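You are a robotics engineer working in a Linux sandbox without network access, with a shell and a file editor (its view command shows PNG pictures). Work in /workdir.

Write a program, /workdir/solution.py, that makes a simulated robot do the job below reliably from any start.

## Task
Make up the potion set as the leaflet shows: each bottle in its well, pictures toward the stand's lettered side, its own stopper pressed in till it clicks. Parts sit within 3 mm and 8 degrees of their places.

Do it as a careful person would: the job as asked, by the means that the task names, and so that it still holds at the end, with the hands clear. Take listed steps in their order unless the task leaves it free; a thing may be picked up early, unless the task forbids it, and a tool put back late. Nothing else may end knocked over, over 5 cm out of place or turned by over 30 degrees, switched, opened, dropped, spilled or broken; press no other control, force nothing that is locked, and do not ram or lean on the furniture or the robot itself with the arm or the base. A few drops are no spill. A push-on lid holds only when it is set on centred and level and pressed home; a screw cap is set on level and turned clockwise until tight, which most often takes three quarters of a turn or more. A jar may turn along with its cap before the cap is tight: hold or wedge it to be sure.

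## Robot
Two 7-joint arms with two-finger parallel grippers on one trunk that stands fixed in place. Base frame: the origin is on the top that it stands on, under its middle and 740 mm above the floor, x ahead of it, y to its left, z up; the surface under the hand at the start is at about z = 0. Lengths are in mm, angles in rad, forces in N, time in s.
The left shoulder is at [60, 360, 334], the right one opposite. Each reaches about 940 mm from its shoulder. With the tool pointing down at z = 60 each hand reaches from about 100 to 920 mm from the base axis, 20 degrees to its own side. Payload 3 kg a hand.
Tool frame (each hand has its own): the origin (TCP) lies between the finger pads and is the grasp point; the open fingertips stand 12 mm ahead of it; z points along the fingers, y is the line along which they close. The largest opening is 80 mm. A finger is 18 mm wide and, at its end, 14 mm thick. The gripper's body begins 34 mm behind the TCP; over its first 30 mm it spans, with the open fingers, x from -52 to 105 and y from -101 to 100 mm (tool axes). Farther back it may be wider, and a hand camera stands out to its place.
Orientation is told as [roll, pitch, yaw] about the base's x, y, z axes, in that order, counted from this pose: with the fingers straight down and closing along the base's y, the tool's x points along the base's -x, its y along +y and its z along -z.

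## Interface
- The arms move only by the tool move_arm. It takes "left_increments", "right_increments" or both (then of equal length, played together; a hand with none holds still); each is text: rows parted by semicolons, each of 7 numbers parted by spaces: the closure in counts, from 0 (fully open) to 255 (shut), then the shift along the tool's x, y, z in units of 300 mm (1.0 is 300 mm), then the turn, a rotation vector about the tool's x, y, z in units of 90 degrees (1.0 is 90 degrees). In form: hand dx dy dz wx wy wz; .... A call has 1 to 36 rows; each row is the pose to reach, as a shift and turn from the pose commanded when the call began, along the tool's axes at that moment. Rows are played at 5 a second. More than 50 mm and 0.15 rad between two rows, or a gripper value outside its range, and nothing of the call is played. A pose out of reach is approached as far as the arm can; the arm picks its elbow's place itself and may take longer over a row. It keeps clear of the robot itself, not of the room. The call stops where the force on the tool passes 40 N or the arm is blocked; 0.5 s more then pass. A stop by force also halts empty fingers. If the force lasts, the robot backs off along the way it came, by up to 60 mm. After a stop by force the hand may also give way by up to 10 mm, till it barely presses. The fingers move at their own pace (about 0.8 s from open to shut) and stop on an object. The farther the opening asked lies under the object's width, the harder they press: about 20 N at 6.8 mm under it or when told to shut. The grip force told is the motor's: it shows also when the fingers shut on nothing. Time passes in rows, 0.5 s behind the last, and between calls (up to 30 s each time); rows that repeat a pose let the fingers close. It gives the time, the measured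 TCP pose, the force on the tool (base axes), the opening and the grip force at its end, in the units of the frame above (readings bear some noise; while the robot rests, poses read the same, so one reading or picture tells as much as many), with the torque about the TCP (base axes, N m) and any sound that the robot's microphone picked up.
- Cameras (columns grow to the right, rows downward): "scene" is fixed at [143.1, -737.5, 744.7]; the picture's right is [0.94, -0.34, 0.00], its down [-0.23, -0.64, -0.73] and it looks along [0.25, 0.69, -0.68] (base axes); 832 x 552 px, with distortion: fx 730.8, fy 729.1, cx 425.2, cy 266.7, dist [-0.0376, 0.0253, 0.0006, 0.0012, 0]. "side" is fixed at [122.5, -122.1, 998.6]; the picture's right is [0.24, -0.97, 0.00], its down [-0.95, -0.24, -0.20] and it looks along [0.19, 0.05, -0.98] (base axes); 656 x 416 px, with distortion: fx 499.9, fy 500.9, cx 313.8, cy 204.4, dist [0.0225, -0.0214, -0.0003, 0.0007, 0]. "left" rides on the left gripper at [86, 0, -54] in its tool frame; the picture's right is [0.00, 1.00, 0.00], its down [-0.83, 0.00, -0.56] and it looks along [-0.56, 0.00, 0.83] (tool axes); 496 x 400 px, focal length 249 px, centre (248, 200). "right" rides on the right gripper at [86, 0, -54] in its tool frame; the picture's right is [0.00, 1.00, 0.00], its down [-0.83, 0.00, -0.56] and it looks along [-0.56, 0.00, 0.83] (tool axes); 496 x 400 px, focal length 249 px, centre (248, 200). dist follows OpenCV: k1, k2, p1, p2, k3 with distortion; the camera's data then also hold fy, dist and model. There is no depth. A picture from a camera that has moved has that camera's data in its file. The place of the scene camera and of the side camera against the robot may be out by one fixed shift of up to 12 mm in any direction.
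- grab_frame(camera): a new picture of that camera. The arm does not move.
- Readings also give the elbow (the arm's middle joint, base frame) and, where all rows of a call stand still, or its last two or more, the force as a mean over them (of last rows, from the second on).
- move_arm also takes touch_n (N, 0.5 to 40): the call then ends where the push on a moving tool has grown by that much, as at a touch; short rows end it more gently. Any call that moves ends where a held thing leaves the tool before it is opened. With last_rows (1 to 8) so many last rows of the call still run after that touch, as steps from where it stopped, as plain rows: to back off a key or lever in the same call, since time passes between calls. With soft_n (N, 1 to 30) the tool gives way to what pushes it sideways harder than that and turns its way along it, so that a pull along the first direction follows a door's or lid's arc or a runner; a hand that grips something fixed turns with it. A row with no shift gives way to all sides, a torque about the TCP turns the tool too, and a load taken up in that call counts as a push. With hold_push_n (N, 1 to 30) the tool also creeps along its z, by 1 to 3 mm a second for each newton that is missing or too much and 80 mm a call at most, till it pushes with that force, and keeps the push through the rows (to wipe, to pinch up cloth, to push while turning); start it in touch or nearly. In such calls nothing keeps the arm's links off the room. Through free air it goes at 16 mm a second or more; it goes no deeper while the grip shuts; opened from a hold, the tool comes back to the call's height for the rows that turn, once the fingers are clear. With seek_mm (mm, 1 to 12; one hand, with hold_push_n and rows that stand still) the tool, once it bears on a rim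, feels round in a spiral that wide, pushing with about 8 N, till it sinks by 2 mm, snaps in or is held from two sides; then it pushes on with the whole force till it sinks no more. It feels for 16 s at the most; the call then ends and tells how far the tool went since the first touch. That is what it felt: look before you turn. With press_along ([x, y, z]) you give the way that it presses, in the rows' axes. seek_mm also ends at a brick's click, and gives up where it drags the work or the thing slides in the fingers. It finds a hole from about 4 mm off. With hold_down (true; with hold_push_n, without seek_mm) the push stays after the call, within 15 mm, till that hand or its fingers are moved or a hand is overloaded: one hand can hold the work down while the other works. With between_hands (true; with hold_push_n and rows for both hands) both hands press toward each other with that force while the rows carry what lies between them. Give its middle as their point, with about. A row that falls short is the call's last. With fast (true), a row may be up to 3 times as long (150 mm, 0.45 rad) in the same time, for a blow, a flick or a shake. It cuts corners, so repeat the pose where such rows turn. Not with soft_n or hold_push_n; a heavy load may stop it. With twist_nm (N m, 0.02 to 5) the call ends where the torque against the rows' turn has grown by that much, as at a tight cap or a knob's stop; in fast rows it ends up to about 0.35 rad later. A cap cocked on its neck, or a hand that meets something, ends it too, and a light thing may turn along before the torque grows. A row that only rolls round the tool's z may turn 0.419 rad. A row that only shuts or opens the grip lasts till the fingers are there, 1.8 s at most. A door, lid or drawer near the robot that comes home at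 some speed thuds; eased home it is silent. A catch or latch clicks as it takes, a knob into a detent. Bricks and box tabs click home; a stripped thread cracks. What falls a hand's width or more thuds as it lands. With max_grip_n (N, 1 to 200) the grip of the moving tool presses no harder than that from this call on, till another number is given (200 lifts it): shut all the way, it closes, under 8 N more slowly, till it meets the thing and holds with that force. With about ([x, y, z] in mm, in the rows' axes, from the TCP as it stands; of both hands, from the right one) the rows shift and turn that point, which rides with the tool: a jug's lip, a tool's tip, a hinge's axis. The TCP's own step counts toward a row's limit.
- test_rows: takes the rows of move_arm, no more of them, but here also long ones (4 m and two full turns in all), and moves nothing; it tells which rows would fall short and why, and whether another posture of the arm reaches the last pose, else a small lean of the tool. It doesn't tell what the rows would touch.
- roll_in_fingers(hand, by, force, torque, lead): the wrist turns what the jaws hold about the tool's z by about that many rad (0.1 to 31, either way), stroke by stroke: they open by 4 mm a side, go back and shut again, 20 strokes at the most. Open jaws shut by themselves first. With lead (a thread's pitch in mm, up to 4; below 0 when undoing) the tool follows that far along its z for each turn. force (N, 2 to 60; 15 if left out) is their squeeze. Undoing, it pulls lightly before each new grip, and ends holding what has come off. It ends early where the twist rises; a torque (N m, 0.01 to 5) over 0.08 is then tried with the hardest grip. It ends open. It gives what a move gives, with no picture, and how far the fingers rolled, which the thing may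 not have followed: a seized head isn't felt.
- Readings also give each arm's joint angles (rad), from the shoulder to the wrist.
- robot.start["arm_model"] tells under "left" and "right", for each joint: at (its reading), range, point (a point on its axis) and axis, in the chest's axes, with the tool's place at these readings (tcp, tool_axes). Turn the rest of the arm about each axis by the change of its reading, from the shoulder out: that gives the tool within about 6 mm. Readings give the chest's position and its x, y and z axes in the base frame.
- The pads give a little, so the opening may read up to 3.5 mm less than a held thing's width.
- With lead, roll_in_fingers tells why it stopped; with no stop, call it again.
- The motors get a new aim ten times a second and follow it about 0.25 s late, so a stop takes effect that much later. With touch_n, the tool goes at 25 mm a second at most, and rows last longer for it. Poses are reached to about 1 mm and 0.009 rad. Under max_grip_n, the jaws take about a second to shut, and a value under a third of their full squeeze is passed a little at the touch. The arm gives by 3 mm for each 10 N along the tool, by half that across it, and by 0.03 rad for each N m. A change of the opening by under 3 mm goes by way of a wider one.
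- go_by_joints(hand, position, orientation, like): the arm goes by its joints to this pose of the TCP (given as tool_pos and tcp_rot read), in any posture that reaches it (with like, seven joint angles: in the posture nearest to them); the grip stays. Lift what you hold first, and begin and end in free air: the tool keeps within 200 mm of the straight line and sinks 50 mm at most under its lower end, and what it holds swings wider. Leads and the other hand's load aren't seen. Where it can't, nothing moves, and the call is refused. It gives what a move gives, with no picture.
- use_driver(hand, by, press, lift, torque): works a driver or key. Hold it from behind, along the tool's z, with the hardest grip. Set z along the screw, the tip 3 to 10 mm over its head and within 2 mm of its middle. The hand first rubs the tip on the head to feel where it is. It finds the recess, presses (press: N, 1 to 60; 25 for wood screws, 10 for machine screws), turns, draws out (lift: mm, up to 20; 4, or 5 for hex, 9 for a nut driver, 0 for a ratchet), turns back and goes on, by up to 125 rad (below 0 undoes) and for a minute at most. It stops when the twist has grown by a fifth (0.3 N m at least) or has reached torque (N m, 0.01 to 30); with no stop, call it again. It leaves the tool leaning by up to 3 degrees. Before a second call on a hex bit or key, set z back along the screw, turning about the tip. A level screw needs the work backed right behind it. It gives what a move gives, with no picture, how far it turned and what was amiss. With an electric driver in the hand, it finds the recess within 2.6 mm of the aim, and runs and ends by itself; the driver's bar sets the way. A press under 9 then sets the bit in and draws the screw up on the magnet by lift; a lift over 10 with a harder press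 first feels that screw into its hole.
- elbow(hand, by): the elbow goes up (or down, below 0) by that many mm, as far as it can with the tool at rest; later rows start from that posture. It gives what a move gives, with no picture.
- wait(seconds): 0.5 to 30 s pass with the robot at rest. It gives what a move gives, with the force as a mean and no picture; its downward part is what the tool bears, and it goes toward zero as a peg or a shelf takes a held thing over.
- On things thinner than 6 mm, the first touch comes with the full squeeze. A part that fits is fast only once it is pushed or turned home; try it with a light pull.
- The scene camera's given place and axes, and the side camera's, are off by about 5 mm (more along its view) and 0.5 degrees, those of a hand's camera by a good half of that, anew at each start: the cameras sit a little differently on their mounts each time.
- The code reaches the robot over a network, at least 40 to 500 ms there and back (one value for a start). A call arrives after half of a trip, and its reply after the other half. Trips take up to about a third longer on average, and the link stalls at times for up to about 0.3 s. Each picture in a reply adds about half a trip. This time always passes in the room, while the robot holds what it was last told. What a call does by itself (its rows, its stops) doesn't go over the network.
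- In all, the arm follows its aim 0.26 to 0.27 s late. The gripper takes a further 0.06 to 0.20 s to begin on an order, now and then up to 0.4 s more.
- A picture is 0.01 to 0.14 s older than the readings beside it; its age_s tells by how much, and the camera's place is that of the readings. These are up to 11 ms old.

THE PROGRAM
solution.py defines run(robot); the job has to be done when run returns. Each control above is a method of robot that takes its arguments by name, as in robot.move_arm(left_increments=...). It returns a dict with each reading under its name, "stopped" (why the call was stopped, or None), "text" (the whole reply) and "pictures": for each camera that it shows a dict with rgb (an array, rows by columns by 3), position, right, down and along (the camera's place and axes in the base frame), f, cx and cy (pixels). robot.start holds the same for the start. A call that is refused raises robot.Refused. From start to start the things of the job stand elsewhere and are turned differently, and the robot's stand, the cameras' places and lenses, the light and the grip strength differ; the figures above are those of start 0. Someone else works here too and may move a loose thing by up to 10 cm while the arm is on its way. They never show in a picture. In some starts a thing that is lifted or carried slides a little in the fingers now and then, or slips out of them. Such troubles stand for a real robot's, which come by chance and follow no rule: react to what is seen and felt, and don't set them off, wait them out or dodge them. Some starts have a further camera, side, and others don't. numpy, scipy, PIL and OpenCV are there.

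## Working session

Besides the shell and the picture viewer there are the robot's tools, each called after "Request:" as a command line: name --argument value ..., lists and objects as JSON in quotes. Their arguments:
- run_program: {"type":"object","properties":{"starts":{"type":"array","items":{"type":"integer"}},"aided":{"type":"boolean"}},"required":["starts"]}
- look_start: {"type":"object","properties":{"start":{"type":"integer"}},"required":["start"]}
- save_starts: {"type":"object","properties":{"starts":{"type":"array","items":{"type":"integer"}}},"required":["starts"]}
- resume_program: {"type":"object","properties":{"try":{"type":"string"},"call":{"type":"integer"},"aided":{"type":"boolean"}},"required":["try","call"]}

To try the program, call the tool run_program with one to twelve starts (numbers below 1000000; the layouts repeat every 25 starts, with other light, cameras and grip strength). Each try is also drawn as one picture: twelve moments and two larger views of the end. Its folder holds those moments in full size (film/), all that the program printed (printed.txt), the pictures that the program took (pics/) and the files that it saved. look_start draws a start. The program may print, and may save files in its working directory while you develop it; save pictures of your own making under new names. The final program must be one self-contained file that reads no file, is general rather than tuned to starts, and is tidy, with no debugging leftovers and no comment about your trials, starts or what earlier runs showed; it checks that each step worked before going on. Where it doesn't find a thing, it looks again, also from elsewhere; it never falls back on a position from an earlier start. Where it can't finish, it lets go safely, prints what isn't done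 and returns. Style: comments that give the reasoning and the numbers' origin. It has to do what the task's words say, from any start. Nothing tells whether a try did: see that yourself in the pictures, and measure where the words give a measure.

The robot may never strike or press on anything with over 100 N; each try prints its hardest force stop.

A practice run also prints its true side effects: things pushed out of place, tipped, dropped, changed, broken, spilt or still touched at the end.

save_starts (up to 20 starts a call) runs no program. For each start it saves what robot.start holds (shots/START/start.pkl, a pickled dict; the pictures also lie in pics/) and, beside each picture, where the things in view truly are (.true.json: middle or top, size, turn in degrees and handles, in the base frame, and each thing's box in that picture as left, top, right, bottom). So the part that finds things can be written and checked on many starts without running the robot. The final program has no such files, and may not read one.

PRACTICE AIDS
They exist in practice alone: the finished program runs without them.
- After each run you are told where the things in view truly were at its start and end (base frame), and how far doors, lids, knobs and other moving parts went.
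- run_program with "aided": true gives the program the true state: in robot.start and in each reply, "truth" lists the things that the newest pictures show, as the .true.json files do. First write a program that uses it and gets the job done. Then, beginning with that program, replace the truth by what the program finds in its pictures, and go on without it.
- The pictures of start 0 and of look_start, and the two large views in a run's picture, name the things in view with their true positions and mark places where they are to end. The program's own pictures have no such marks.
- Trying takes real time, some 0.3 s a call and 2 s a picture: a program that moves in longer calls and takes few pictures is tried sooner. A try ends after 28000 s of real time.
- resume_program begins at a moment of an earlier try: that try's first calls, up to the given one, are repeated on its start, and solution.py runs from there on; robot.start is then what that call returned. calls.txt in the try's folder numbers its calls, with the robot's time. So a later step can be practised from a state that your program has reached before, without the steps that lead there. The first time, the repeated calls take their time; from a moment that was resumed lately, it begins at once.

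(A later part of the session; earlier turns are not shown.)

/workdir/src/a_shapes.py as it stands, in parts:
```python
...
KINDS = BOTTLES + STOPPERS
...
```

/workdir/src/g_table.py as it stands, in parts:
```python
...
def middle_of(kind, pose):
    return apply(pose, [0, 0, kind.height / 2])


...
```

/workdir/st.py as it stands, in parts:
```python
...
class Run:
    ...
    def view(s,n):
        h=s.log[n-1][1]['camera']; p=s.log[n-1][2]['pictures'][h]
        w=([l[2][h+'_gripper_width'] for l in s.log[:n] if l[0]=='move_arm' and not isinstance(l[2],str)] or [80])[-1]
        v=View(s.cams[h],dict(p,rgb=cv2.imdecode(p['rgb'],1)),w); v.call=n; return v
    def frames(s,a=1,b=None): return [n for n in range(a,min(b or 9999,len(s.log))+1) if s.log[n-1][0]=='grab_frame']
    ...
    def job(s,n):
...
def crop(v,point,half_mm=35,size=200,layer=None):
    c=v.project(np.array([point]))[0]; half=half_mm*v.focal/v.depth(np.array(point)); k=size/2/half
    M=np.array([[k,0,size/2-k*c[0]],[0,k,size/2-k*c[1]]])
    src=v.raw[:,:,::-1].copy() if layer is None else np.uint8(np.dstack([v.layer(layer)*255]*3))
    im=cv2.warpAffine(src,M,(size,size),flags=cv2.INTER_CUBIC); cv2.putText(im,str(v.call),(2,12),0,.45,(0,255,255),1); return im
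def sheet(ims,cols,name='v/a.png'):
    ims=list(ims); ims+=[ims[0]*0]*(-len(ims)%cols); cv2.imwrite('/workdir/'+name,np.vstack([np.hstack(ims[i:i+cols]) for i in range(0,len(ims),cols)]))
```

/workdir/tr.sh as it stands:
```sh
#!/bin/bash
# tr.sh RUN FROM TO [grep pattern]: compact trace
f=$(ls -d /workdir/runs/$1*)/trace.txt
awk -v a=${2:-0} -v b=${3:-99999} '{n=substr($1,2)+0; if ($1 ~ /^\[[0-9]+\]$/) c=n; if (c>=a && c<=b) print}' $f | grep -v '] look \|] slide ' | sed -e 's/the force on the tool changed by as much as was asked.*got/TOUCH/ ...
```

Request:
run_program --starts '[10042,10035,10032,10045,10039,10031]'

```text
start 10042: the program ran to its end; ended at 1733 s after 1419 calls; force stops 0; side effects: none; picture: runs/053_start10042/film.png
truly, at the start (base frame, mm): potion stand middle [368.0, -78.0, 10.0], turned 20.0 degrees; round potion bottle middle [234.0, 33.0, 35.0], turned 156.0 degrees; square potion bottle middle [111.0, -150.0, 35.0], turned -173.0 degrees; six-sided potion bottle middle [355.0, 78.0, 35.0], turned 62.0 degrees; oval potion bottle middle [334.0, 193.0, 35.0], turned 16.0 degrees; toadstool stopper middle [92.0, 56.0, 20.0], turned 79.0 degrees; pumpkin stopper middle [388.0, -211.0, 21.0], turned -138.0 degrees; crystal stopper middle [325.0, -270.0, 25.0], turned -96.0 degrees; eyeball stopper middle [41.0, -145.0, 20.0], turned -122.0 degrees; leaflet middle [606.0, -123.0, 133.0], turned -91.0 degrees; ghost shade middle [346.0, 303.0, 48.0], turned -100.0 degrees
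truly, at the end (base frame, mm): potion stand middle [368.0, -78.0, 10.0], turned 20.0 degrees; round potion bottle middle [341.0, -88.0, 39.0], turned 19.0 degrees; square potion bottle middle [447.0, -50.0, 39.0], turned 20.0 degrees; six-sided potion bottle middle [288.0, -107.0, 39.0], turned 20.0 degrees; oval potion bottle middle [394.0, -68.0, 39.0], turned 21.0 degrees; toadstool stopper middle [325.0, -125.0, 40.0], turned 79.0 degrees; pumpkin stopper middle [388.0, -211.0, 21.0], turned -139.0 degrees; crystal stopper middle [288.0, -107.0, 90.0], turned -33.0 degrees; eyeball stopper middle [420.0, -80.0, 40.0], turned -151.0 degrees; leaflet middle [606.0, -123.0, 133.0], turned -91.0 degrees
Setback: TEST let the oval bottle go.
Setback: TEST let the crystal stopper go.
Setback: TEST let the toadstool stopper go.
Setback: the toadstool stopper is not to be seen.
Setback: the toadstool stopper is not to be seen.
Setback: the toadstool stopper is not to be seen.
Setback: the toadstool stopper is not to be seen.
Setback: the toadstool stopper is not to be seen.
Setback: the toadstool stopper is not to be seen.
Setback: the toadstool stopper is not to be seen.
Setback: the toadstool stopper is not to be seen.
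Setback: the toadstool stopper is not to be seen.
Setback: the toadstool stopper is not to be seen.
Setback: the toadstool stopper is not to be seen.
Setback: the toadstool stopper is not to be seen.
Setback: there is no place to look from.
Setback: the toadstool stopper is not to be seen.
Setback: the toadstool stopper is not to be seen.
Setback: TEST let the eyeball stopper go.
Setback: there is no way to take the eyeball stopper.
Setback: the eyeball stopper is not to be seen.
lution.py", line 1823, in survey
    if self.travel(tool_pose(eye, 0, pitch) @ shift(*-HAND_CAMERA[:3, 3])):
       ~~~~~~~~~~~^^^^^^^^^^^^^^^^^^^^^^^^^^^^^^^^^^^^^^^^^^^^^^^^^^^^^^^^
  File "solution.py", line 2359, in _travel
    raise RuntimeError('TEST time is up')
RuntimeError: TEST time is up

calls 1419 real 1622 s ['408124']

start 10035: the program ran to its end; ended at 1627 s after 1186 calls; force stops 0; side effects: none; picture: runs/053_start10035/film.png
truly, at the start (base frame, mm): potion stand middle [368.0, -98.0, 10.0], turned -89.0 degrees; round potion bottle middle [92.0, -46.0, 35.0], turned -14.0 degrees; square potion bottle middle [214.0, -76.0, 35.0], turned -136.0 degrees; six-sided potion bottle middle [103.0, -213.0, 35.0], turned -18.0 degrees; oval potion bottle middle [287.0, 94.0, 35.0], turned 138.0 degrees; toadstool stopper middle [278.0, -85.0, 20.0], turned -1.0 degrees; pumpkin stopper middle [461.0, -129.0, 21.0], turned -78.0 degrees; crystal stopper middle [197.0, -178.0, 25.0], turned 0.0 degrees; eyeball stopper middle [406.0, -277.0, 20.0], turned 56.0 degrees; leaflet middle [601.0, -244.0, 133.0], turned -91.0 degrees; ghost shade middle [396.0, 203.0, 48.0], turned -100.0 degrees; leaflet middle [645.0, 333.0, 133.0], turned -90.0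 degrees
truly, at the end (base frame, mm): potion stand middle [369.0, -97.0, 10.0], turned -89.0 degrees; round potion bottle middle [368.0, -70.0, 39.0], turned -89.0 degrees; square potion bottle middle [371.0, -182.0, 39.0], turned -89.0 degrees; six-sided potion bottle middle [367.0, -14.0, 39.0], turned -89.0 degrees; oval potion bottle middle [368.0, -125.0, 39.0], turned -90.0 degrees; toadstool stopper middle [368.0, -70.0, 85.0], turned -14.0 degrees; pumpkin stopper middle [449.0, 89.0, 21.0], turned 41.0 degrees; crystal stopper middle [367.0, -14.0, 90.0], turned 6.0 degrees; eyeball stopper middle [387.0, -152.0, 40.0], turned 53.0 degrees; leaflet middle [645.0, 333.0, 133.0], turned -90.0 degrees; night light base middle [361.0, 333.0, 15.0], turned -90.0 degrees; ghost shade middle [396.0, 203.0, 48.0], turned -100.0 degrees; witch hat middle [281.0, 218.0, 23.0], turned -90.0 degrees
Setback: TEST let the square bottle go.
Setback: the square bottle slipped from the fingers.
Setback: TEST let the crystal stopper go.
Setback: TEST let the toadstool stopper go.
Setback: TEST let the eyeball stopper go.
Setback: the eyeball stopper is not to be seen.
Setback: the eyeball stopper is not to be seen.
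Setback: there is no way to take the eyeball stopper.
Setback: the eyeball stopper is not to be seen.
~~~~~~~~~~^^^^^^^^^^^^^^^^^^^^^^^^^^^^^^^^^^^^^^^^^^^^^^^^^^^^^^^^^^^^^^^^^^^^^^^^^^^^^^
  File "solution.py", line 1810, in look_at
    if self.travel(pose):
       ~~~~~~~~~~~^^^^^^
  File "solution.py", line 2359, in _travel
    raise RuntimeError('TEST time is up')
RuntimeError: TEST time is up

calls 1186 real 1625 s ['414372']

start 10032: the program ran to its end; ended at 1714 s after 1067 calls; force stops 0; side effects: none; picture: runs/053_start10032/film.png
truly, at the start (base frame, mm): potion stand middle [287.0, -55.0, 10.0], turned -85.0 degrees; round potion bottle middle [459.0, 190.0, 35.0], turned -30.0 degrees; square potion bottle middle [167.0, 23.0, 35.0], turned 138.0 degrees; six-sided potion bottle middle [116.0, 122.0, 35.0], turned 4.0 degrees; oval potion bottle middle [147.0, -248.0, 35.0], turned -101.0 degrees; toadstool stopper middle [362.0, -23.0, 20.0], turned 123.0 degrees; pumpkin stopper middle [358.0, 188.0, 21.0], turned -149.0 degrees; crystal stopper middle [146.0, -107.0, 25.0], turned -150.0 degrees; eyeball stopper middle [101.0, -60.0, 20.0], turned 108.0 degrees; leaflet middle [566.0, -148.0, 133.0], turned -84.0 degrees; leaflet middle [595.0, 433.0, 133.0], turned -90.0 degrees; ghost shade middle [346.0, 303.0, 48.0], turned -100.0 degrees
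truly, at the end (base frame, mm): potion stand middle [286.0, -53.0, 10.0], turned -85.0 degrees; round potion bottle middle [284.0, -25.0, 39.0], turned -84.0 degrees; square potion bottle middle [294.0, -136.0, 39.0], turned -85.0 degrees; six-sided potion bottle middle [278.0, 31.0, 39.0], turned -85.0 degrees; oval potion bottle middle [289.0, -81.0, 39.0], turned -86.0 degrees; toadstool stopper middle [362.0, -23.0, 20.0], turned 123.0 degrees; pumpkin stopper middle [358.0, 188.0, 21.0], turned -149.0 degrees; crystal stopper middle [510.0, 77.0, 10.0], turned 6.0 degrees; eyeball stopper middle [101.0, -60.0, 20.0], turned 108.0 degrees; ghost shade middle [346.0, 303.0, 48.0], turned -100.0 degrees; witch hat middle [231.0, 318.0, 23.0], turned -90.0 degrees; night light base middle [311.0, 433.0, 15.0], turned -90.0 degrees; leaflet middle [595.0, 433.0, 133.0], turned -90.0 degrees
Setback: the six-sided bottle slipped from the fingers.
Setback: TEST let the oval bottle go.
Setback: the fingers met something on the way to the oval bottle.
Setback: the fingers met something on the way to the oval bottle.
Setback: the fingers met something on the way to the oval bottle.
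Setback: the fingers met something on the way to the oval bottle.
Setback: the fingers met something on the way to the oval bottle.
Setback: the oval bottle is not where it was.
Setback: the oval bottle slipped from the fingers.
Setback: the square bottle slipped from the fingers.
Setback: the square bottle slid in the fingers.
Setback: TEST let the crystal stopper go.
Setback: there is no place to look from.
~~~~~~~~~~^^^^^^^^^^^^^^^^^^^^^^^^^^^^^^^^^^^^^^^^^^^^^^^^^^^^^^^^^^^^^^^^^^^^^^^^^^^^^^
  File "solution.py", line 1810, in look_at
    if self.travel(pose):
       ~~~~~~~~~~~^^^^^^
  File "solution.py", line 2359, in _travel
    raise RuntimeError('TEST time is up')
RuntimeError: TEST time is up

calls 1067 real 1633 s ['395676']

start 10045: the program ran to its end; ended at 1671 s after 1496 calls; force stops 0; side effects: none; picture: runs/053_start10045/film.png
truly, at the start (base frame, mm): potion stand middle [351.0, -250.0, 10.0], turned 100.0 degrees; round potion bottle middle [366.0, -96.0, 35.0], turned 78.0 degrees; square potion bottle middle [266.0, -39.0, 35.0], turned 180.0 degrees; six-sided potion bottle middle [477.0, -138.0, 35.0], turned -160.0 degrees; oval potion bottle middle [406.0, -405.0, 35.0], turned 143.0 degrees; toadstool stopper middle [156.0, -229.0, 20.0], turned 98.0 degrees; pumpkin stopper middle [349.0, 18.0, 21.0], turned 167.0 degrees; crystal stopper middle [214.0, -29.0, 25.0], turned 74.0 degrees; eyeball stopper middle [105.0, -187.0, 20.0], turned 124.0 degrees; leaflet middle [622.0, -269.0, 133.0], turned -90.0 degrees; ghost shade middle [396.0, 153.0, 48.0], turned -100.0 degrees; witch hat middle [281.0, 168.0, 23.0], turned -90.0 degrees; leaflet middle [645.0, 283.0, 133.0], turned -90.0 degrees
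truly, at the end (base frame, mm): potion stand middle [354.0, -252.0, 10.0], turned 100.0 degrees; round potion bottle middle [359.0, -280.0, 39.0], turned 102.0 degrees; square potion bottle middle [340.0, -170.0, 39.0], turned 100.0 degrees; six-sided potion bottle middle [368.0, -335.0, 39.0], turned 99.0 degrees; oval potion bottle middle [350.0, -225.0, 39.0], turned 101.0 degrees; toadstool stopper middle [377.0, -250.0, 40.0], turned 110.0 degrees; pumpkin stopper middle [484.0, 35.0, 12.0], turned 29.0 degrees; crystal stopper middle [368.0, -335.0, 90.0], turned -114.0 degrees; eyeball stopper middle [350.0, -225.0, 85.0], turned -133.0 degrees; leaflet middle [622.0, -269.0, 133.0], turned -90.0 degrees; ghost shade middle [396.0, 153.0, 48.0], turned -100.0 degrees; witch hat middle [281.0, 168.0, 23.0], turned -90.0 degrees
Setback: TEST let the oval bottle go.
Setback: TEST let the crystal stopper go.
Setback: TEST let the toadstool stopper go.
Setback: the toadstool stopper is not to be seen.
Setback: the toadstool stopper is not to be seen.
Setback: the toadstool stopper is not to be seen.
Setback: the toadstool stopper is not to be seen.
Setback: the toadstool stopper is not to be seen.
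Setback: the toadstool stopper is not to be seen.
Setback: the toadstool stopper is not to be seen.
Setback: the toadstool stopper is not to be seen.
Setback: the toadstool stopper is not to be seen.
Setback: the toadstool stopper is not to be seen.
Setback: the toadstool stopper is not to be seen.
Setback: the toadstool stopper is not to be seen.
Setback: the toadstool stopper is not to be seen.
Setback: the toadstool stopper is not to be seen.
Setback: the toadstool stopper is not to be seen.
Setback: TEST let the eyeball stopper go.
Setback: TEST let the pumpkin stopper go.
Setback: the pumpkin stopper is not to be seen.
lution.py", line 1823, in survey
    if self.travel(tool_pose(eye, 0, pitch) @ shift(*-HAND_CAMERA[:3, 3])):
       ~~~~~~~~~~~^^^^^^^^^^^^^^^^^^^^^^^^^^^^^^^^^^^^^^^^^^^^^^^^^^^^^^^^
  File "solution.py", line 2359, in _travel
    raise RuntimeError('TEST time is up')
RuntimeError: TEST time is up

calls 1496 real 1623 s ['519644']

start 10039: the program ran to its end; ended at 1238 s after 892 calls; force stops 0; side effects: none; picture: runs/053_start10039/film.png
truly, at the start (base frame, mm): potion stand middle [404.0, -169.0, 10.0], turned -117.0 degrees; round potion bottle middle [516.0, 181.0, 35.0], turned 67.0 degrees; square potion bottle middle [370.0, -9.0, 35.0], turned -164.0 degrees; six-sided potion bottle middle [195.0, -162.0, 35.0], turned 67.0 degrees; oval potion bottle middle [245.0, 32.0, 35.0], turned 151.0 degrees; toadstool stopper middle [250.0, 96.0, 20.0], turned -27.0 degrees; pumpkin stopper middle [237.0, -330.0, 21.0], turned 51.0 degrees; crystal stopper middle [301.0, -5.0, 25.0], turned 50.0 degrees; eyeball stopper middle [132.0, 82.0, 20.0], turned 42.0 degrees; leaflet middle [664.0, -47.0, 133.0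], turned -91.0 degrees; ghost shade middle [396.0, 303.0, 48.0], turned -100.0 degrees; leaflet middle [645.0, 433.0, 133.0], turned -90.0 degrees
truly, at the end (base frame, mm): potion stand middle [403.0, -170.0, 10.0], turned -117.0 degrees; round potion bottle middle [416.0, -146.0, 39.0], turned -119.0 degrees; square potion bottle middle [365.0, -245.0, 39.0], turned -117.0 degrees; six-sided potion bottle middle [443.0, -96.0, 39.0], turned -117.0 degrees; oval potion bottle middle [391.0, -195.0, 39.0], turned -117.0 degrees; toadstool stopper middle [416.0, -146.0, 85.0], turned -179.0 degrees; pumpkin stopper middle [365.0, -245.0, 86.0], turned -146.0 degrees; crystal stopper middle [443.0, -96.0, 90.0], turned 65.0 degrees; eyeball stopper middle [391.0, -195.0, 85.0], turned -65.0 degrees
Setback: TEST let the square bottle go.
Setback: TEST let the crystal stopper go.
Setback: the crystal stopper is not to be seen.
Setback: TEST let the toadstool stopper go.
Setback: TEST let the eyeball stopper go.
Setback: TEST let the pumpkin stopper go.
The potion set is made up.
calls 892 real 1150 s ['482852']

start 10031: the program ran to its end; ended at 1715 s after 1288 calls; force stops 0; side effects: none; picture: runs/053_start10031/film.png
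truly, at the start (base frame, mm): potion stand middle [362.0, -190.0, 10.0], turned -106.0 degrees; round potion bottle middle [341.0, 91.0, 35.0], turned 9.0 degrees; square potion bottle middle [326.0, -7.0, 35.0], turned -29.0 degrees; six-sided potion bottle middle [155.0, -161.0, 35.0], turned -12.0 degrees; oval potion bottle middle [191.0, -245.0, 35.0], turned -92.0 degrees; toadstool stopper middle [88.0, -208.0, 20.0], turned 91.0 degrees; pumpkin stopper middle [266.0, -329.0, 21.0], turned 154.0 degrees; crystal stopper middle [251.0, 21.0, 25.0], turned -122.0 degrees; eyeball stopper middle [391.0, 24.0, 20.0], turned -157.0 degrees; leaflet middle [633.0, -202.0, 133.0], turned -88.0 degrees; ghost shade middle [396.0, 203.0, 48.0], turned -100.0 degrees; leaflet middle [645.0, 333.0, 133.0], turned -90.0 degrees; witch hat middle [281.0, 218.0, 23.0], turned -90.0 degrees
truly, at the end (base frame, mm): potion stand middle [364.0, -189.0, 10.0], turned -106.0 degrees; round potion bottle middle [371.0, -163.0, 39.0], turned -106.0 degrees; square potion bottle middle [340.0, -270.0, 39.0], turned -107.0 degrees; six-sided potion bottle middle [387.0, -109.0, 39.0], turned -106.0 degrees; oval potion bottle middle [356.0, -216.0, 39.0], turned -105.0 degrees; toadstool stopper middle [371.0, -163.0, 85.0], turned -179.0 degrees; pumpkin stopper middle [266.0, -329.0, 21.0], turned 154.0 degrees; crystal stopper middle [387.0, -109.0, 90.0], turned -107.0 degrees; eyeball stopper middle [369.0, -239.0, 40.0], turned -163.0 degrees; ghost shade middle [396.0, 203.0, 48.0], turned -100.0 degrees; witch hat middle [281.0, 218.0, 23.0], turned -90.0 degrees; night light base middle [361.0, 333.0, 15.0], turned -90.0 degrees; leaflet middle [645.0, 333.0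, 133.0], turned -90.0 degrees; leaflet middle [633.0, -202.0, 133.0], turned -88.0 degrees
Setback: TEST let the oval bottle go.
Setback: TEST let the crystal stopper go.
Setback: the crystal stopper is not to be seen.
Setback: TEST let the toadstool stopper go.
Setback: TEST let the eyeball stopper go.
Setback: there is no way to take the eyeball stopper.
Setback: there is no way to take the eyeball stopper.
Setback: the eyeball stopper is not to be seen.
Setback: the eyeball stopper is not to be seen.
Setback: there is no place to look from.
Setback: there is no place to look from.
Setback: the eyeball stopper is not to be seen.
Setback: the eyeball stopper is not to be seen.
Setback: the eyeball stopper is not to be seen.
lution.py", line 1823, in survey
    if self.travel(tool_pose(eye, 0, pitch) @ shift(*-HAND_CAMERA[:3, 3])):
       ~~~~~~~~~~~^^^^^^^^^^^^^^^^^^^^^^^^^^^^^^^^^^^^^^^^^^^^^^^^^^^^^^^^
  File "solution.py", line 2359, in _travel
    raise RuntimeError('TEST time is up')
RuntimeError: TEST time is up

calls 1288 real 1625 s ['418568']
```

```bash
cd /workdir && cp final_v4.py solution.py && for r in runs/053_*; do echo $r; grep -hE ' approach .*final False|in_the_way' $r/trace.txt | awk '/approach/{printf "%s %s %s c%s w%s h%s; ", $1,$3,$5,$7,$11,$13; next} {printf "%s; ", $0}'; echo; done
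```

```text
runs/053_start10031
[231] oval right c40.6 w40.0 h26; [270] oval right c25.1 w20 h70; [778] in_the_way eyeball stopper stuck True traps 1 -> None; [836] in_the_way eyeball stopper stuck True traps 2 -> None; 
runs/053_start10032
[234] oval left c6.7 w25 h45; [347] oval right c35.8 w40.0 h24; [375] oval right c39.0 w40.0 h26; [405] oval left c33.8 w40.0 h26; [429] oval left c39.2 w40.0 h24; [453] oval left c36.5 w56.0 h25; [477] oval left c38.6 w64.0 h26; [518] oval left c22.5 w38 h42; [539] oval left c33.2 w40.0 h25; [580] oval left c22.5 w38 h42; [700] oval left c32.0 w40.0 h25; [737] oval left c22.2 w38 h42; 
runs/053_start10035
[82] in_the_way six-sided bottle stuck False traps 0 -> pumpkin stopper; [85] pumpkin left c4.6 w25 h25; [333] square right c24.4 w40.0 h25; [370] square right c8.3 w30 h44; [455] square right c16.7 w30 h43; [495] square right c8.0 w30 h44; [652] crystal right c30.3 w32.0 h34; [801] toadstool left c19.7 w26 h31; [1107] in_the_way eyeball stopper stuck True traps 1 -> None; 
runs/053_start10039
[273] square right c14.4 w30 h42; [705] eyeball left c30.5 w28.0 h13; 
runs/053_start10042
[235] oval left c22.8 w38 h42; [418] crystal right c30.3 w24.0 h3; 
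runs/053_start10045
[225] oval right c33.4 w40.0 h27; [262] oval right c24.6 w20 h70; [441] crystal right c29.7 w36.0 h27; 
```

```bash
cd /workdir && for x in "10042 toadstool" "10045 toadstool" "10035 eyeball" "10031 eyeball" "10042 eyeball"; do set -- $x; echo "== $x"; W=110 ./tr.sh 053_start$1 0 9999 "$2" | sed -n "/let the $2/,\$p" | grep -E "search_p|SETB" | sed "s/$2 stopper//; s/search_//" | head -11; done; sed -n '/^def search_part/,/^def search_propped/p' src/c_parts.py; sed -n '/^def likeness/,/^def /p;/^def vote/,/^def /p;/^def best_of/,/^def /p' src/c_parts.py; grep -n "def free" -A12 src/b_view.py; grep -n "def in_front" -A8 src/*.py
```

```text
== 10042 toadstool
[503] SETBACK TEST let the  go
[550] part  [ 385.18 -210.01 39.91] yaw 169.5 tilt 179.9 score 0.12
[550] SETBACK the  is not to be seen
[597] part  [ 385.12 -209.94 39.77] yaw 134.7 tilt 179.9 score 0.12
[597] SETBACK the  is not to be seen
[644] part  [ 385.05 -210.25 39.69] yaw 174.9 tilt 179.7 score 0.13
[644] SETBACK the  is not to be seen
[691] part  [ 385.43 -209.48 39.88] yaw 157.5 tilt 179.8 score 0.12
[691] SETBACK the  is not to be seen
[738] part  [ 331.09 -123.73 0. ] yaw -0.0 tilt 0.0 score 0.13
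[738] SETBACK the  is not to be seen
== 10045 toadstool
[526] SETBACK TEST let the  go
[573] part  [ 379.53 -257.09 -0. ] yaw -0.0 tilt 0.0 score 0.11
[573] SETBACK the  is not to be seen
[620] part  [274.79 384.39 39.43] yaw 162.7 tilt 180.0 score 0.10
[620] SETBACK the  is not to be seen
[667] part  [ 379.92 -256.19 0. ] yaw -0.0 tilt 0.0 score 0.11
[667] SETBACK the  is not to be seen
[714] part  [274.17 384.82 39.46] yaw -134.0 tilt 179.8 score 0.10
[714] SETBACK the  is not to be seen
[761] part  [277.86 384.65 39.34] yaw -169.2 tilt 179.9 score 0.10
[761] SETBACK the  is not to be seen
== 10035 eyeball
[881] SETBACK TEST let the  go
[928] part  [ 392.5 -153.92 0. ] yaw 0.0 tilt 0.0 score 0.20
[936] part  [ 281.81 -251.56 10.39] yaw -120.0 tilt 87.9 score 0.18
[936] propped  None score 0.00
[946] part  [ 384.46 -160.88 10.62] yaw 127.5 tilt 88.0 score 0.11
[946] propped  None score 0.00
[950] part  [ 381.62 -156.08 10.95] yaw 121.7 tilt 88.4 score 0.10
[950] propped  None score 0.00
[954] part  [ 373.63 -143.61 0. ] yaw -0.0 tilt 0.0 score 0.12
[954] propped  [408.43 -93.79 125.67] yaw 86.3 tilt 100.8 score 0.12
[958] part  [ 416.94 -142.66 -0. ] yaw -0.0 tilt 0.0 score 0.11
== 10031 eyeball
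[684] SETBACK TEST let the  go
[731] part  [ 373.69 -233.32 -0. ] yaw 0.0 tilt 0.0 score 0.29
[731] SETBACK there is no way to take the 
[778] part  [ 373.76 -233.02 -0. ] yaw -0.0 tilt 0.0 score 0.29
[789] part  [ 388.76 -121.88 10.77] yaw 138.8 tilt 88.2 score 0.16
[789] propped  [ 369.45 -239.34 19.98] yaw 168.5 tilt 0.0 score 0.33
[789] SETBACK there is no way to take the 
[836] part  [ 373.82 -233.54 -0. ] yaw 0.0 tilt 0.0 score 0.29
[844] part  [ 376.89 -242.72 0. ] yaw 0.0 tilt 0.0 score 0.12
[844] propped  None score 0.00
[848] part  [ 261.21 -165.18 9.98] yaw 108.4 tilt 88.1 score 0.13
== 10042 eyeball
[1286] SETBACK TEST let the  go
[1333] part  [413.45 -80.09 10.4 ] yaw 5.9 tilt 88.0 score 0.12
[1341] part  [ 304.34 -151.93 10.62] yaw 112.3 tilt 88.1 score 0.36
[1341] propped  [352.89 -93.47 94.49] yaw 65.1 tilt 103.7 score 0.27
[1345] part  [ 323.78 -122.32 40.42] yaw 99.6 tilt 180.0 score 0.15
[1345] propped  [419.68 -80.06 19.87] yaw -102.8 tilt 0.0 score 0.41
[1345] SETBACK there is no way to take the 
[1392] part  [427.84 -76.75 -0. ] yaw -0.0 tilt 0.0 score 0.09
[1392] SETBACK the  is not to be seen
def search_part(views, kind, known=(), near=None, within=None, last=None):
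    """Look for one part that rests on the table.  Gives its pose and likeness, or None and 0.

    known are the convex bodies of parts already found, whose pixels are spoken for; within
    tells for an array of places whether the part can be there; last is where it was seen before.
    """
    masks = [view.free(known) for view in views]
    xs, ys = np.arange(-60, 640, 4.0), np.arange(-500, 440, 4.0)
    if near is not None:
        xs, ys = xs[np.abs(xs - near[0]) < 130], ys[np.abs(ys - near[1]) < 130]
    places, fits = lattice(xs, ys), []
    if last is not None and apply(last, kind.corners)[:, 2].min() < 2:
        fits.append(refit(views, kind, last, known, (9, 6, 3, 2)))
    for colour, heights, centred in postures(kind):
        fallen = tilt_of(centred[0]) > 0.5
        votes = [vote(views, colour, np.c_[places, np.full(len(places), z)], masks) for z in heights]
        plan = np.mean([share * seen / (seen + 0.3) for share, seen in votes], 0)
        plan = (plan if within is None else plan * within(places)).reshape(len(xs), len(ys))
        plan = ndimage.gaussian_filter(plan, 1.0) - ndimage.gaussian_filter(plan, 7.0)
        tops, guesses = np.flatnonzero((plan == ndimage.maximum_filter(plan, 7)) & (plan > 0.08)), []
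        for place in places[tops[np.argsort(-plan.flat[tops])[:5]]]:
            poses = shift(*place, 0) @ np.array(centred)
            scored = sorted(((likeness(views, masks, kind, pose), pose) for pose in poses), key=score_of, reverse=True)
            guesses += scored[:4 if fallen else 2]
        for _, pose in sorted(guesses, key=score_of, reverse=True)[:6 if fallen else 4]:
            # The middle of a lying part's colour is ill defined, so that guess is too rough for its edges.
            pose = climb(views, masks, kind, pose, (0, 1, 5)) if fallen else pose
            fits.append(refit(views, kind, pose, known, (9, 6, 3, 2)))
        pose, score = best_of(views, masks, kind, fits)
        if score > 0.55 and len(views) > 4:  # so many pictures agree this well with the true pose only
            break
    return pose, score


def best_of(views, masks, kind, fits):
    """Of some fitted poses, each with its support, the one that the colours bear out best, and its score."""
    scored = [(pose, likeness(views, masks, kind, pose) * (0.6 + 0.4 * support)) for pose, support in fits]
    return max(scored + [(None, 0.0)], key=lambda pair: pair[1])


def search_propped(views, kind, known, near):
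def likeness(views, masks, kind, pose):
    """How well the part, put there, explains the colours: they should fill its outline and end at it."""
    tally = {piece.colour: np.zeros(2) for piece in kind.pieces}
    spill = weight = 0.0
    for view, mask in zip(views, masks):
        corners = apply(pose, kind.corners)
        if view.depth(corners).min() < 30:
            continue
        pixels = view.project(corners)
        low = np.maximum(pixels.min(0).astype(int) - 6, 0)
        high = np.minimum(pixels.max(0).astype(int) + 8, mask.shape[::-1])
        if np.any(high - low < 8):
            continue
        window = np.s_[low[1]:high[1], low[0]:high[0]]
        drawn = np.zeros(mask[window].shape, np.uint8)
        pieces = list(layered(view, kind, pose))[::-1]
        for number, (_, _, hull) in enumerate(pieces, 1):
            cv2.fillConvexPoly(drawn, np.round((hull - low) * 8).astype(np.int32), number, shift=3)
        shown = mask[window] > 0
        inside = (drawn > 0) & shown
        border = (cv2.dilate(drawn, np.ones((11, 11), np.uint8)) > 0) & (drawn == 0) & shown
        if inside.sum() > 20 and border.any():
            share = inside.sum() / np.count_nonzero(drawn)
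            for number, (piece, _, _) in enumerate(pieces, 1):
                fits = view.layer(piece.colour.replace('white', 'whitish'))[window][(drawn == number) & shown]
                tally[piece.colour] += share / inside.sum() * np.array([fits.sum(), fits.size])
            spill += share * sum(view.layer(colour)[window][border].mean() for colour in kind.signs)
            weight += share
    if weight == 0:
        return 0.0
    # Each colour has to be there: a small piece such as the iris counts for more than its area.
    filled, area = np.array([row for row in tally.values() if row[1] > 0]).T
    filled = np.exp(np.average(np.log(filled / area + 0.05), weights=area ** 0.5)) - 0.05
    return (filled * weight - 1.3 * spill) / (weight + 0.2)


def resting(kind, tilt, yaw, roll, place):
def best_of(views, masks, kind, fits):
    """Of some fitted poses, each with its support, the one that the colours bear out best, and its score."""
    scored = [(pose, likeness(views, masks, kind, pose) * (0.6 + 0.4 * support)) for pose, support in fits]
    return max(scored + [(None, 0.0)], key=lambda pair: pair[1])


def search_propped(views, kind, known, near):
82:    def free(self, hiders=()):
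83-        """The pixels that neither the fingers nor these convex bodies hide."""
84-        mask = self.clear.copy()
85-        for corners in hiders:
86-            self.paint(mask, corners, 0, 2)
87-        return mask
88-
89-    @lru_cache(maxsize=90)  # a search needs five layers of each of up to 16 pictures, at 1 MB a layer
90-    def layer(self, name):
91-        """The balanced picture ('rgb', 'light', 'hue', 'saturation'), or each pixel's fit to a material (0 to 1)."""
92-        if name == 'rgb':
93-            return cv2.GaussianBlur(self.raw / self.camera.grey, (0, 0), 0.6).astype(np.float32)
94-        rgb = self.layer('rgb')
src/c_parts.py:109:def in_front(view, bodies, point):
src/c_parts.py-110-    """Those convex bodies that lie nearer to the camera than the point."""
src/c_parts.py-111-    eye = view.pose[:3, 3]
src/c_parts.py-112-    return [body for body in bodies if length(body.mean(0)[:2] - eye[:2]) < length(point[:2] - eye[:2]) + 5]
src/c_parts.py-113-
src/c_parts.py-114-
src/c_parts.py-115-def bodies_of(kind, pose):
src/c_parts.py-116-    return [apply(pose, piece.corners) for piece in kind.pieces]
src/c_parts.py-117-
```

```bash
cd /workdir && W=200 ./tr.sh 053_start10032 330 520 'TOUCH|search_p.* oval|approach' | awk '/TOUCH|approach/{if(p1~/search/){print p2; print p1}; print} {p2=p1;p1=$0}' | cut -c1-140 | sed 's/oval bottle//; s/final False//' | head -24; sed -n '/^def refit/,/^def /p;/^def postures/,/^def /p' src/c_parts.py; cat > t116.py <<'E'
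exec(open('st.py').read())
r=Run('053_start10032'); job=r.job(380); k=KINDS[2]; p=middle_of(k,job.table.at[k])
ims=[crop(r.view(n),p,60,220) for n in r.frames(335,356)[-5:]]
for name,p,fr in (('10042',[325,-125,40],(510,550)),('10031',[369,-239,40],(779,789))):
    r=Run('053_start'+name); ims+=[crop(r.view(n),p,60,220) for n in r.frames(*fr)[-5:]]
sheet(ims,5)
E
python3 t116.py
```

```text
[344] search_part  [351.83 -57.28 11.73] yaw -85.0 tilt 89.6 score 0.53
[344] search_propped  None score 0.00
[347] approach  right cost 35.8  width 40.0 height 24 lean 80 goal [ 405. -240. 12.5] yaw 90.0 tilt 90.0
[351] move right 9 T t 529.3 [377.1, -55.3, 51.5] [0.002, 0.178, -3.051] F [-0.6, 0.2, 0.8] w 49.9 0.0 ["stopped in row 5 (right hand): TOUC
[372] search_part  [352.02 -57.69 11.8 ] yaw -84.6 tilt 89.7 score 0.59
[372] search_propped  None score 0.00
[375] approach  right cost 39.0  width 40.0 height 26 lean -80 goal [ 380. -265. 12.5] yaw -0.0 tilt 90.0
[379] move right 9 T t 581.7 [378.2, -55.7, 49.1] [0.002, 0.177, 0.089] F [-0.6, -0.9, 1.9] w 49.9 0.0 ["stopped in row 6 (right hand): TOUC
[396] search_part  [352.02 -57.73 11.86] yaw -84.7 tilt 90.0 score 0.59
[396] search_propped  None score 0.00
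[405] approach  left cost 33.8  width 40.0 height 26 lean -80 goal [ 405. -240. 12.5] yaw 90.0 tilt 90.0
[409] move left 9 T t 645.5 [378.2, -56.2, 49.1] [0.003, 0.176, 0.084] F [0.1, -0.5, 0.6] w 50.1 0.0 ["stopped in row 6 (left hand): TOUCH"]
[426] search_part  [351.45 -57.88 12.24] yaw -84.9 tilt 90.2 score 0.53
[426] search_propped  None score 0.00
[429] approach  left cost 39.2  width 40.0 height 24 lean 80 goal [ 405. -240. 12.5] yaw 90.0 tilt 90.0
[433] move left 8 T t 694.5 [376.3, -57.9, 51.8] [-0.004, 0.173, -3.042] F [0.0, -0.5, 0.4] w 50.1 0.0 ["stopped in row 4 (left hand): TOUCH
[450] search_part  [351.46 -57.9 12.58] yaw -84.8 tilt 90.2 score 0.52
[450] search_propped  [356.83 -23.6 19. ] yaw -110.2 tilt 39.7 score 0.13
[453] approach  left cost 36.5  width 56.0 height 25 lean -60 goal [ 405. -240. 12.5] yaw 90.0 tilt 90.0
[457] move left 9 T t 743.9 [377.0, -56.9, 51.1] [0.002, 0.002, 0.616] F [-0.1, 0.8, 0.0] w 65.8 0.1 ["stopped in row 5 (left hand): TOUCH"]
[474] search_part  [351.49 -58.05 12.15] yaw -84.9 tilt 90.1 score 0.54
[474] search_propped  None score 0.00
[477] approach  left cost 38.6  width 64.0 height 26 lean 45 goal [ 405. -240. 12.5] yaw 90.0 tilt 90.0
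[513] search_part  [ 382.74 -241.14 12.59] yaw 58.3 tilt 90.0 score 0.63
def refit(views, kind, pose, hiders=(), reaches=(5, 2.5, 1, 1)):
    """Fit a part that rests somewhere.

    It can slide and turn, in a well only by its play.  A fallen one may also
    be propped up or rolled over, but one picture can't tell that.
    """
    if tilt_of(pose) < 1e-3:
        play = 1 if kind in SUNK.values() else 8
        slack = (play, play, 1e-3, 1e-6, 1e-6, 0.035 * play if kind.turns else 1e-6)
        return fit_part(views, kind, pose, slack, None, reaches, hiders)
    middle = apply(pose, [0, 0, kind.mark])
    if len(views) > 1:
        ahead, slack = pose[:3, 2], (6, 6, 1, 0.1 if kind.flats else 1e-6, 0.04, 0.2)
    else:
        # From less than 30 degrees above, an error of 1 mm in the part's height would pass for 2 mm of distance.
        ahead = unit(middle - views[0].pose[:3, 3])
        slack = (6, 6, 1e-3, 1e-6, 1e-6, 0.2) if ahead[2] < -0.5 else (1e-3, 6, 1, 1e-6, 1e-6, 0.2)
    return fit_part(views, kind, pose, slack, shift(*middle) @ spin('z', heading(ahead)), reaches, hiders)


def climb(views, masks, kind, pose, freedoms):
def postures(kind):
    """How the part can rest, the likeliest first: standing, lying or, if it is a stopper, on its head.

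    Each comes with a colour that tells it, the heights of that colour, and poses that have the colour over the origin.
    """
    white = kind.colour == 'white'  # the eyeball is told by its iris or, where that is turned away, by its cork
    # A bottle that lies with its picture on top shows its colour at the two ends only.
    offsets = (-24, -12, 4, 16) if kind.is_bottle else (14, 22) if white else (0,)
    standing = [resting(kind, 0, yaw, 0, (0, 0)) for yaw in rad([0, 45, 90, 135] if kind.flats else [0])]
    lying = [spin('z', yaw) @ resting(kind, tilt, 0, -kind.flats[0] if kind.flats else 0, (offset, 0))
             for tilt, yaw, offset in product(kind.rests, YAWS, offsets)]
    if kind.is_bottle:
        return [(kind.colour, [10, 30, 50, 65], standing), (kind.colour, [12], lying)]
    upended = ('cork', [kind.height - 9], [resting(kind, TURN / 2, 0, 0, (0, 0))])
    if white:
        return [('green', [38], standing), ('cork', [10], lying), upended]
    return [(kind.colour, [kind.mark], standing), (kind.colour, [12], lying), upended]


def search_part(views, kind, known=(), near=None, within=None, last=None):
```

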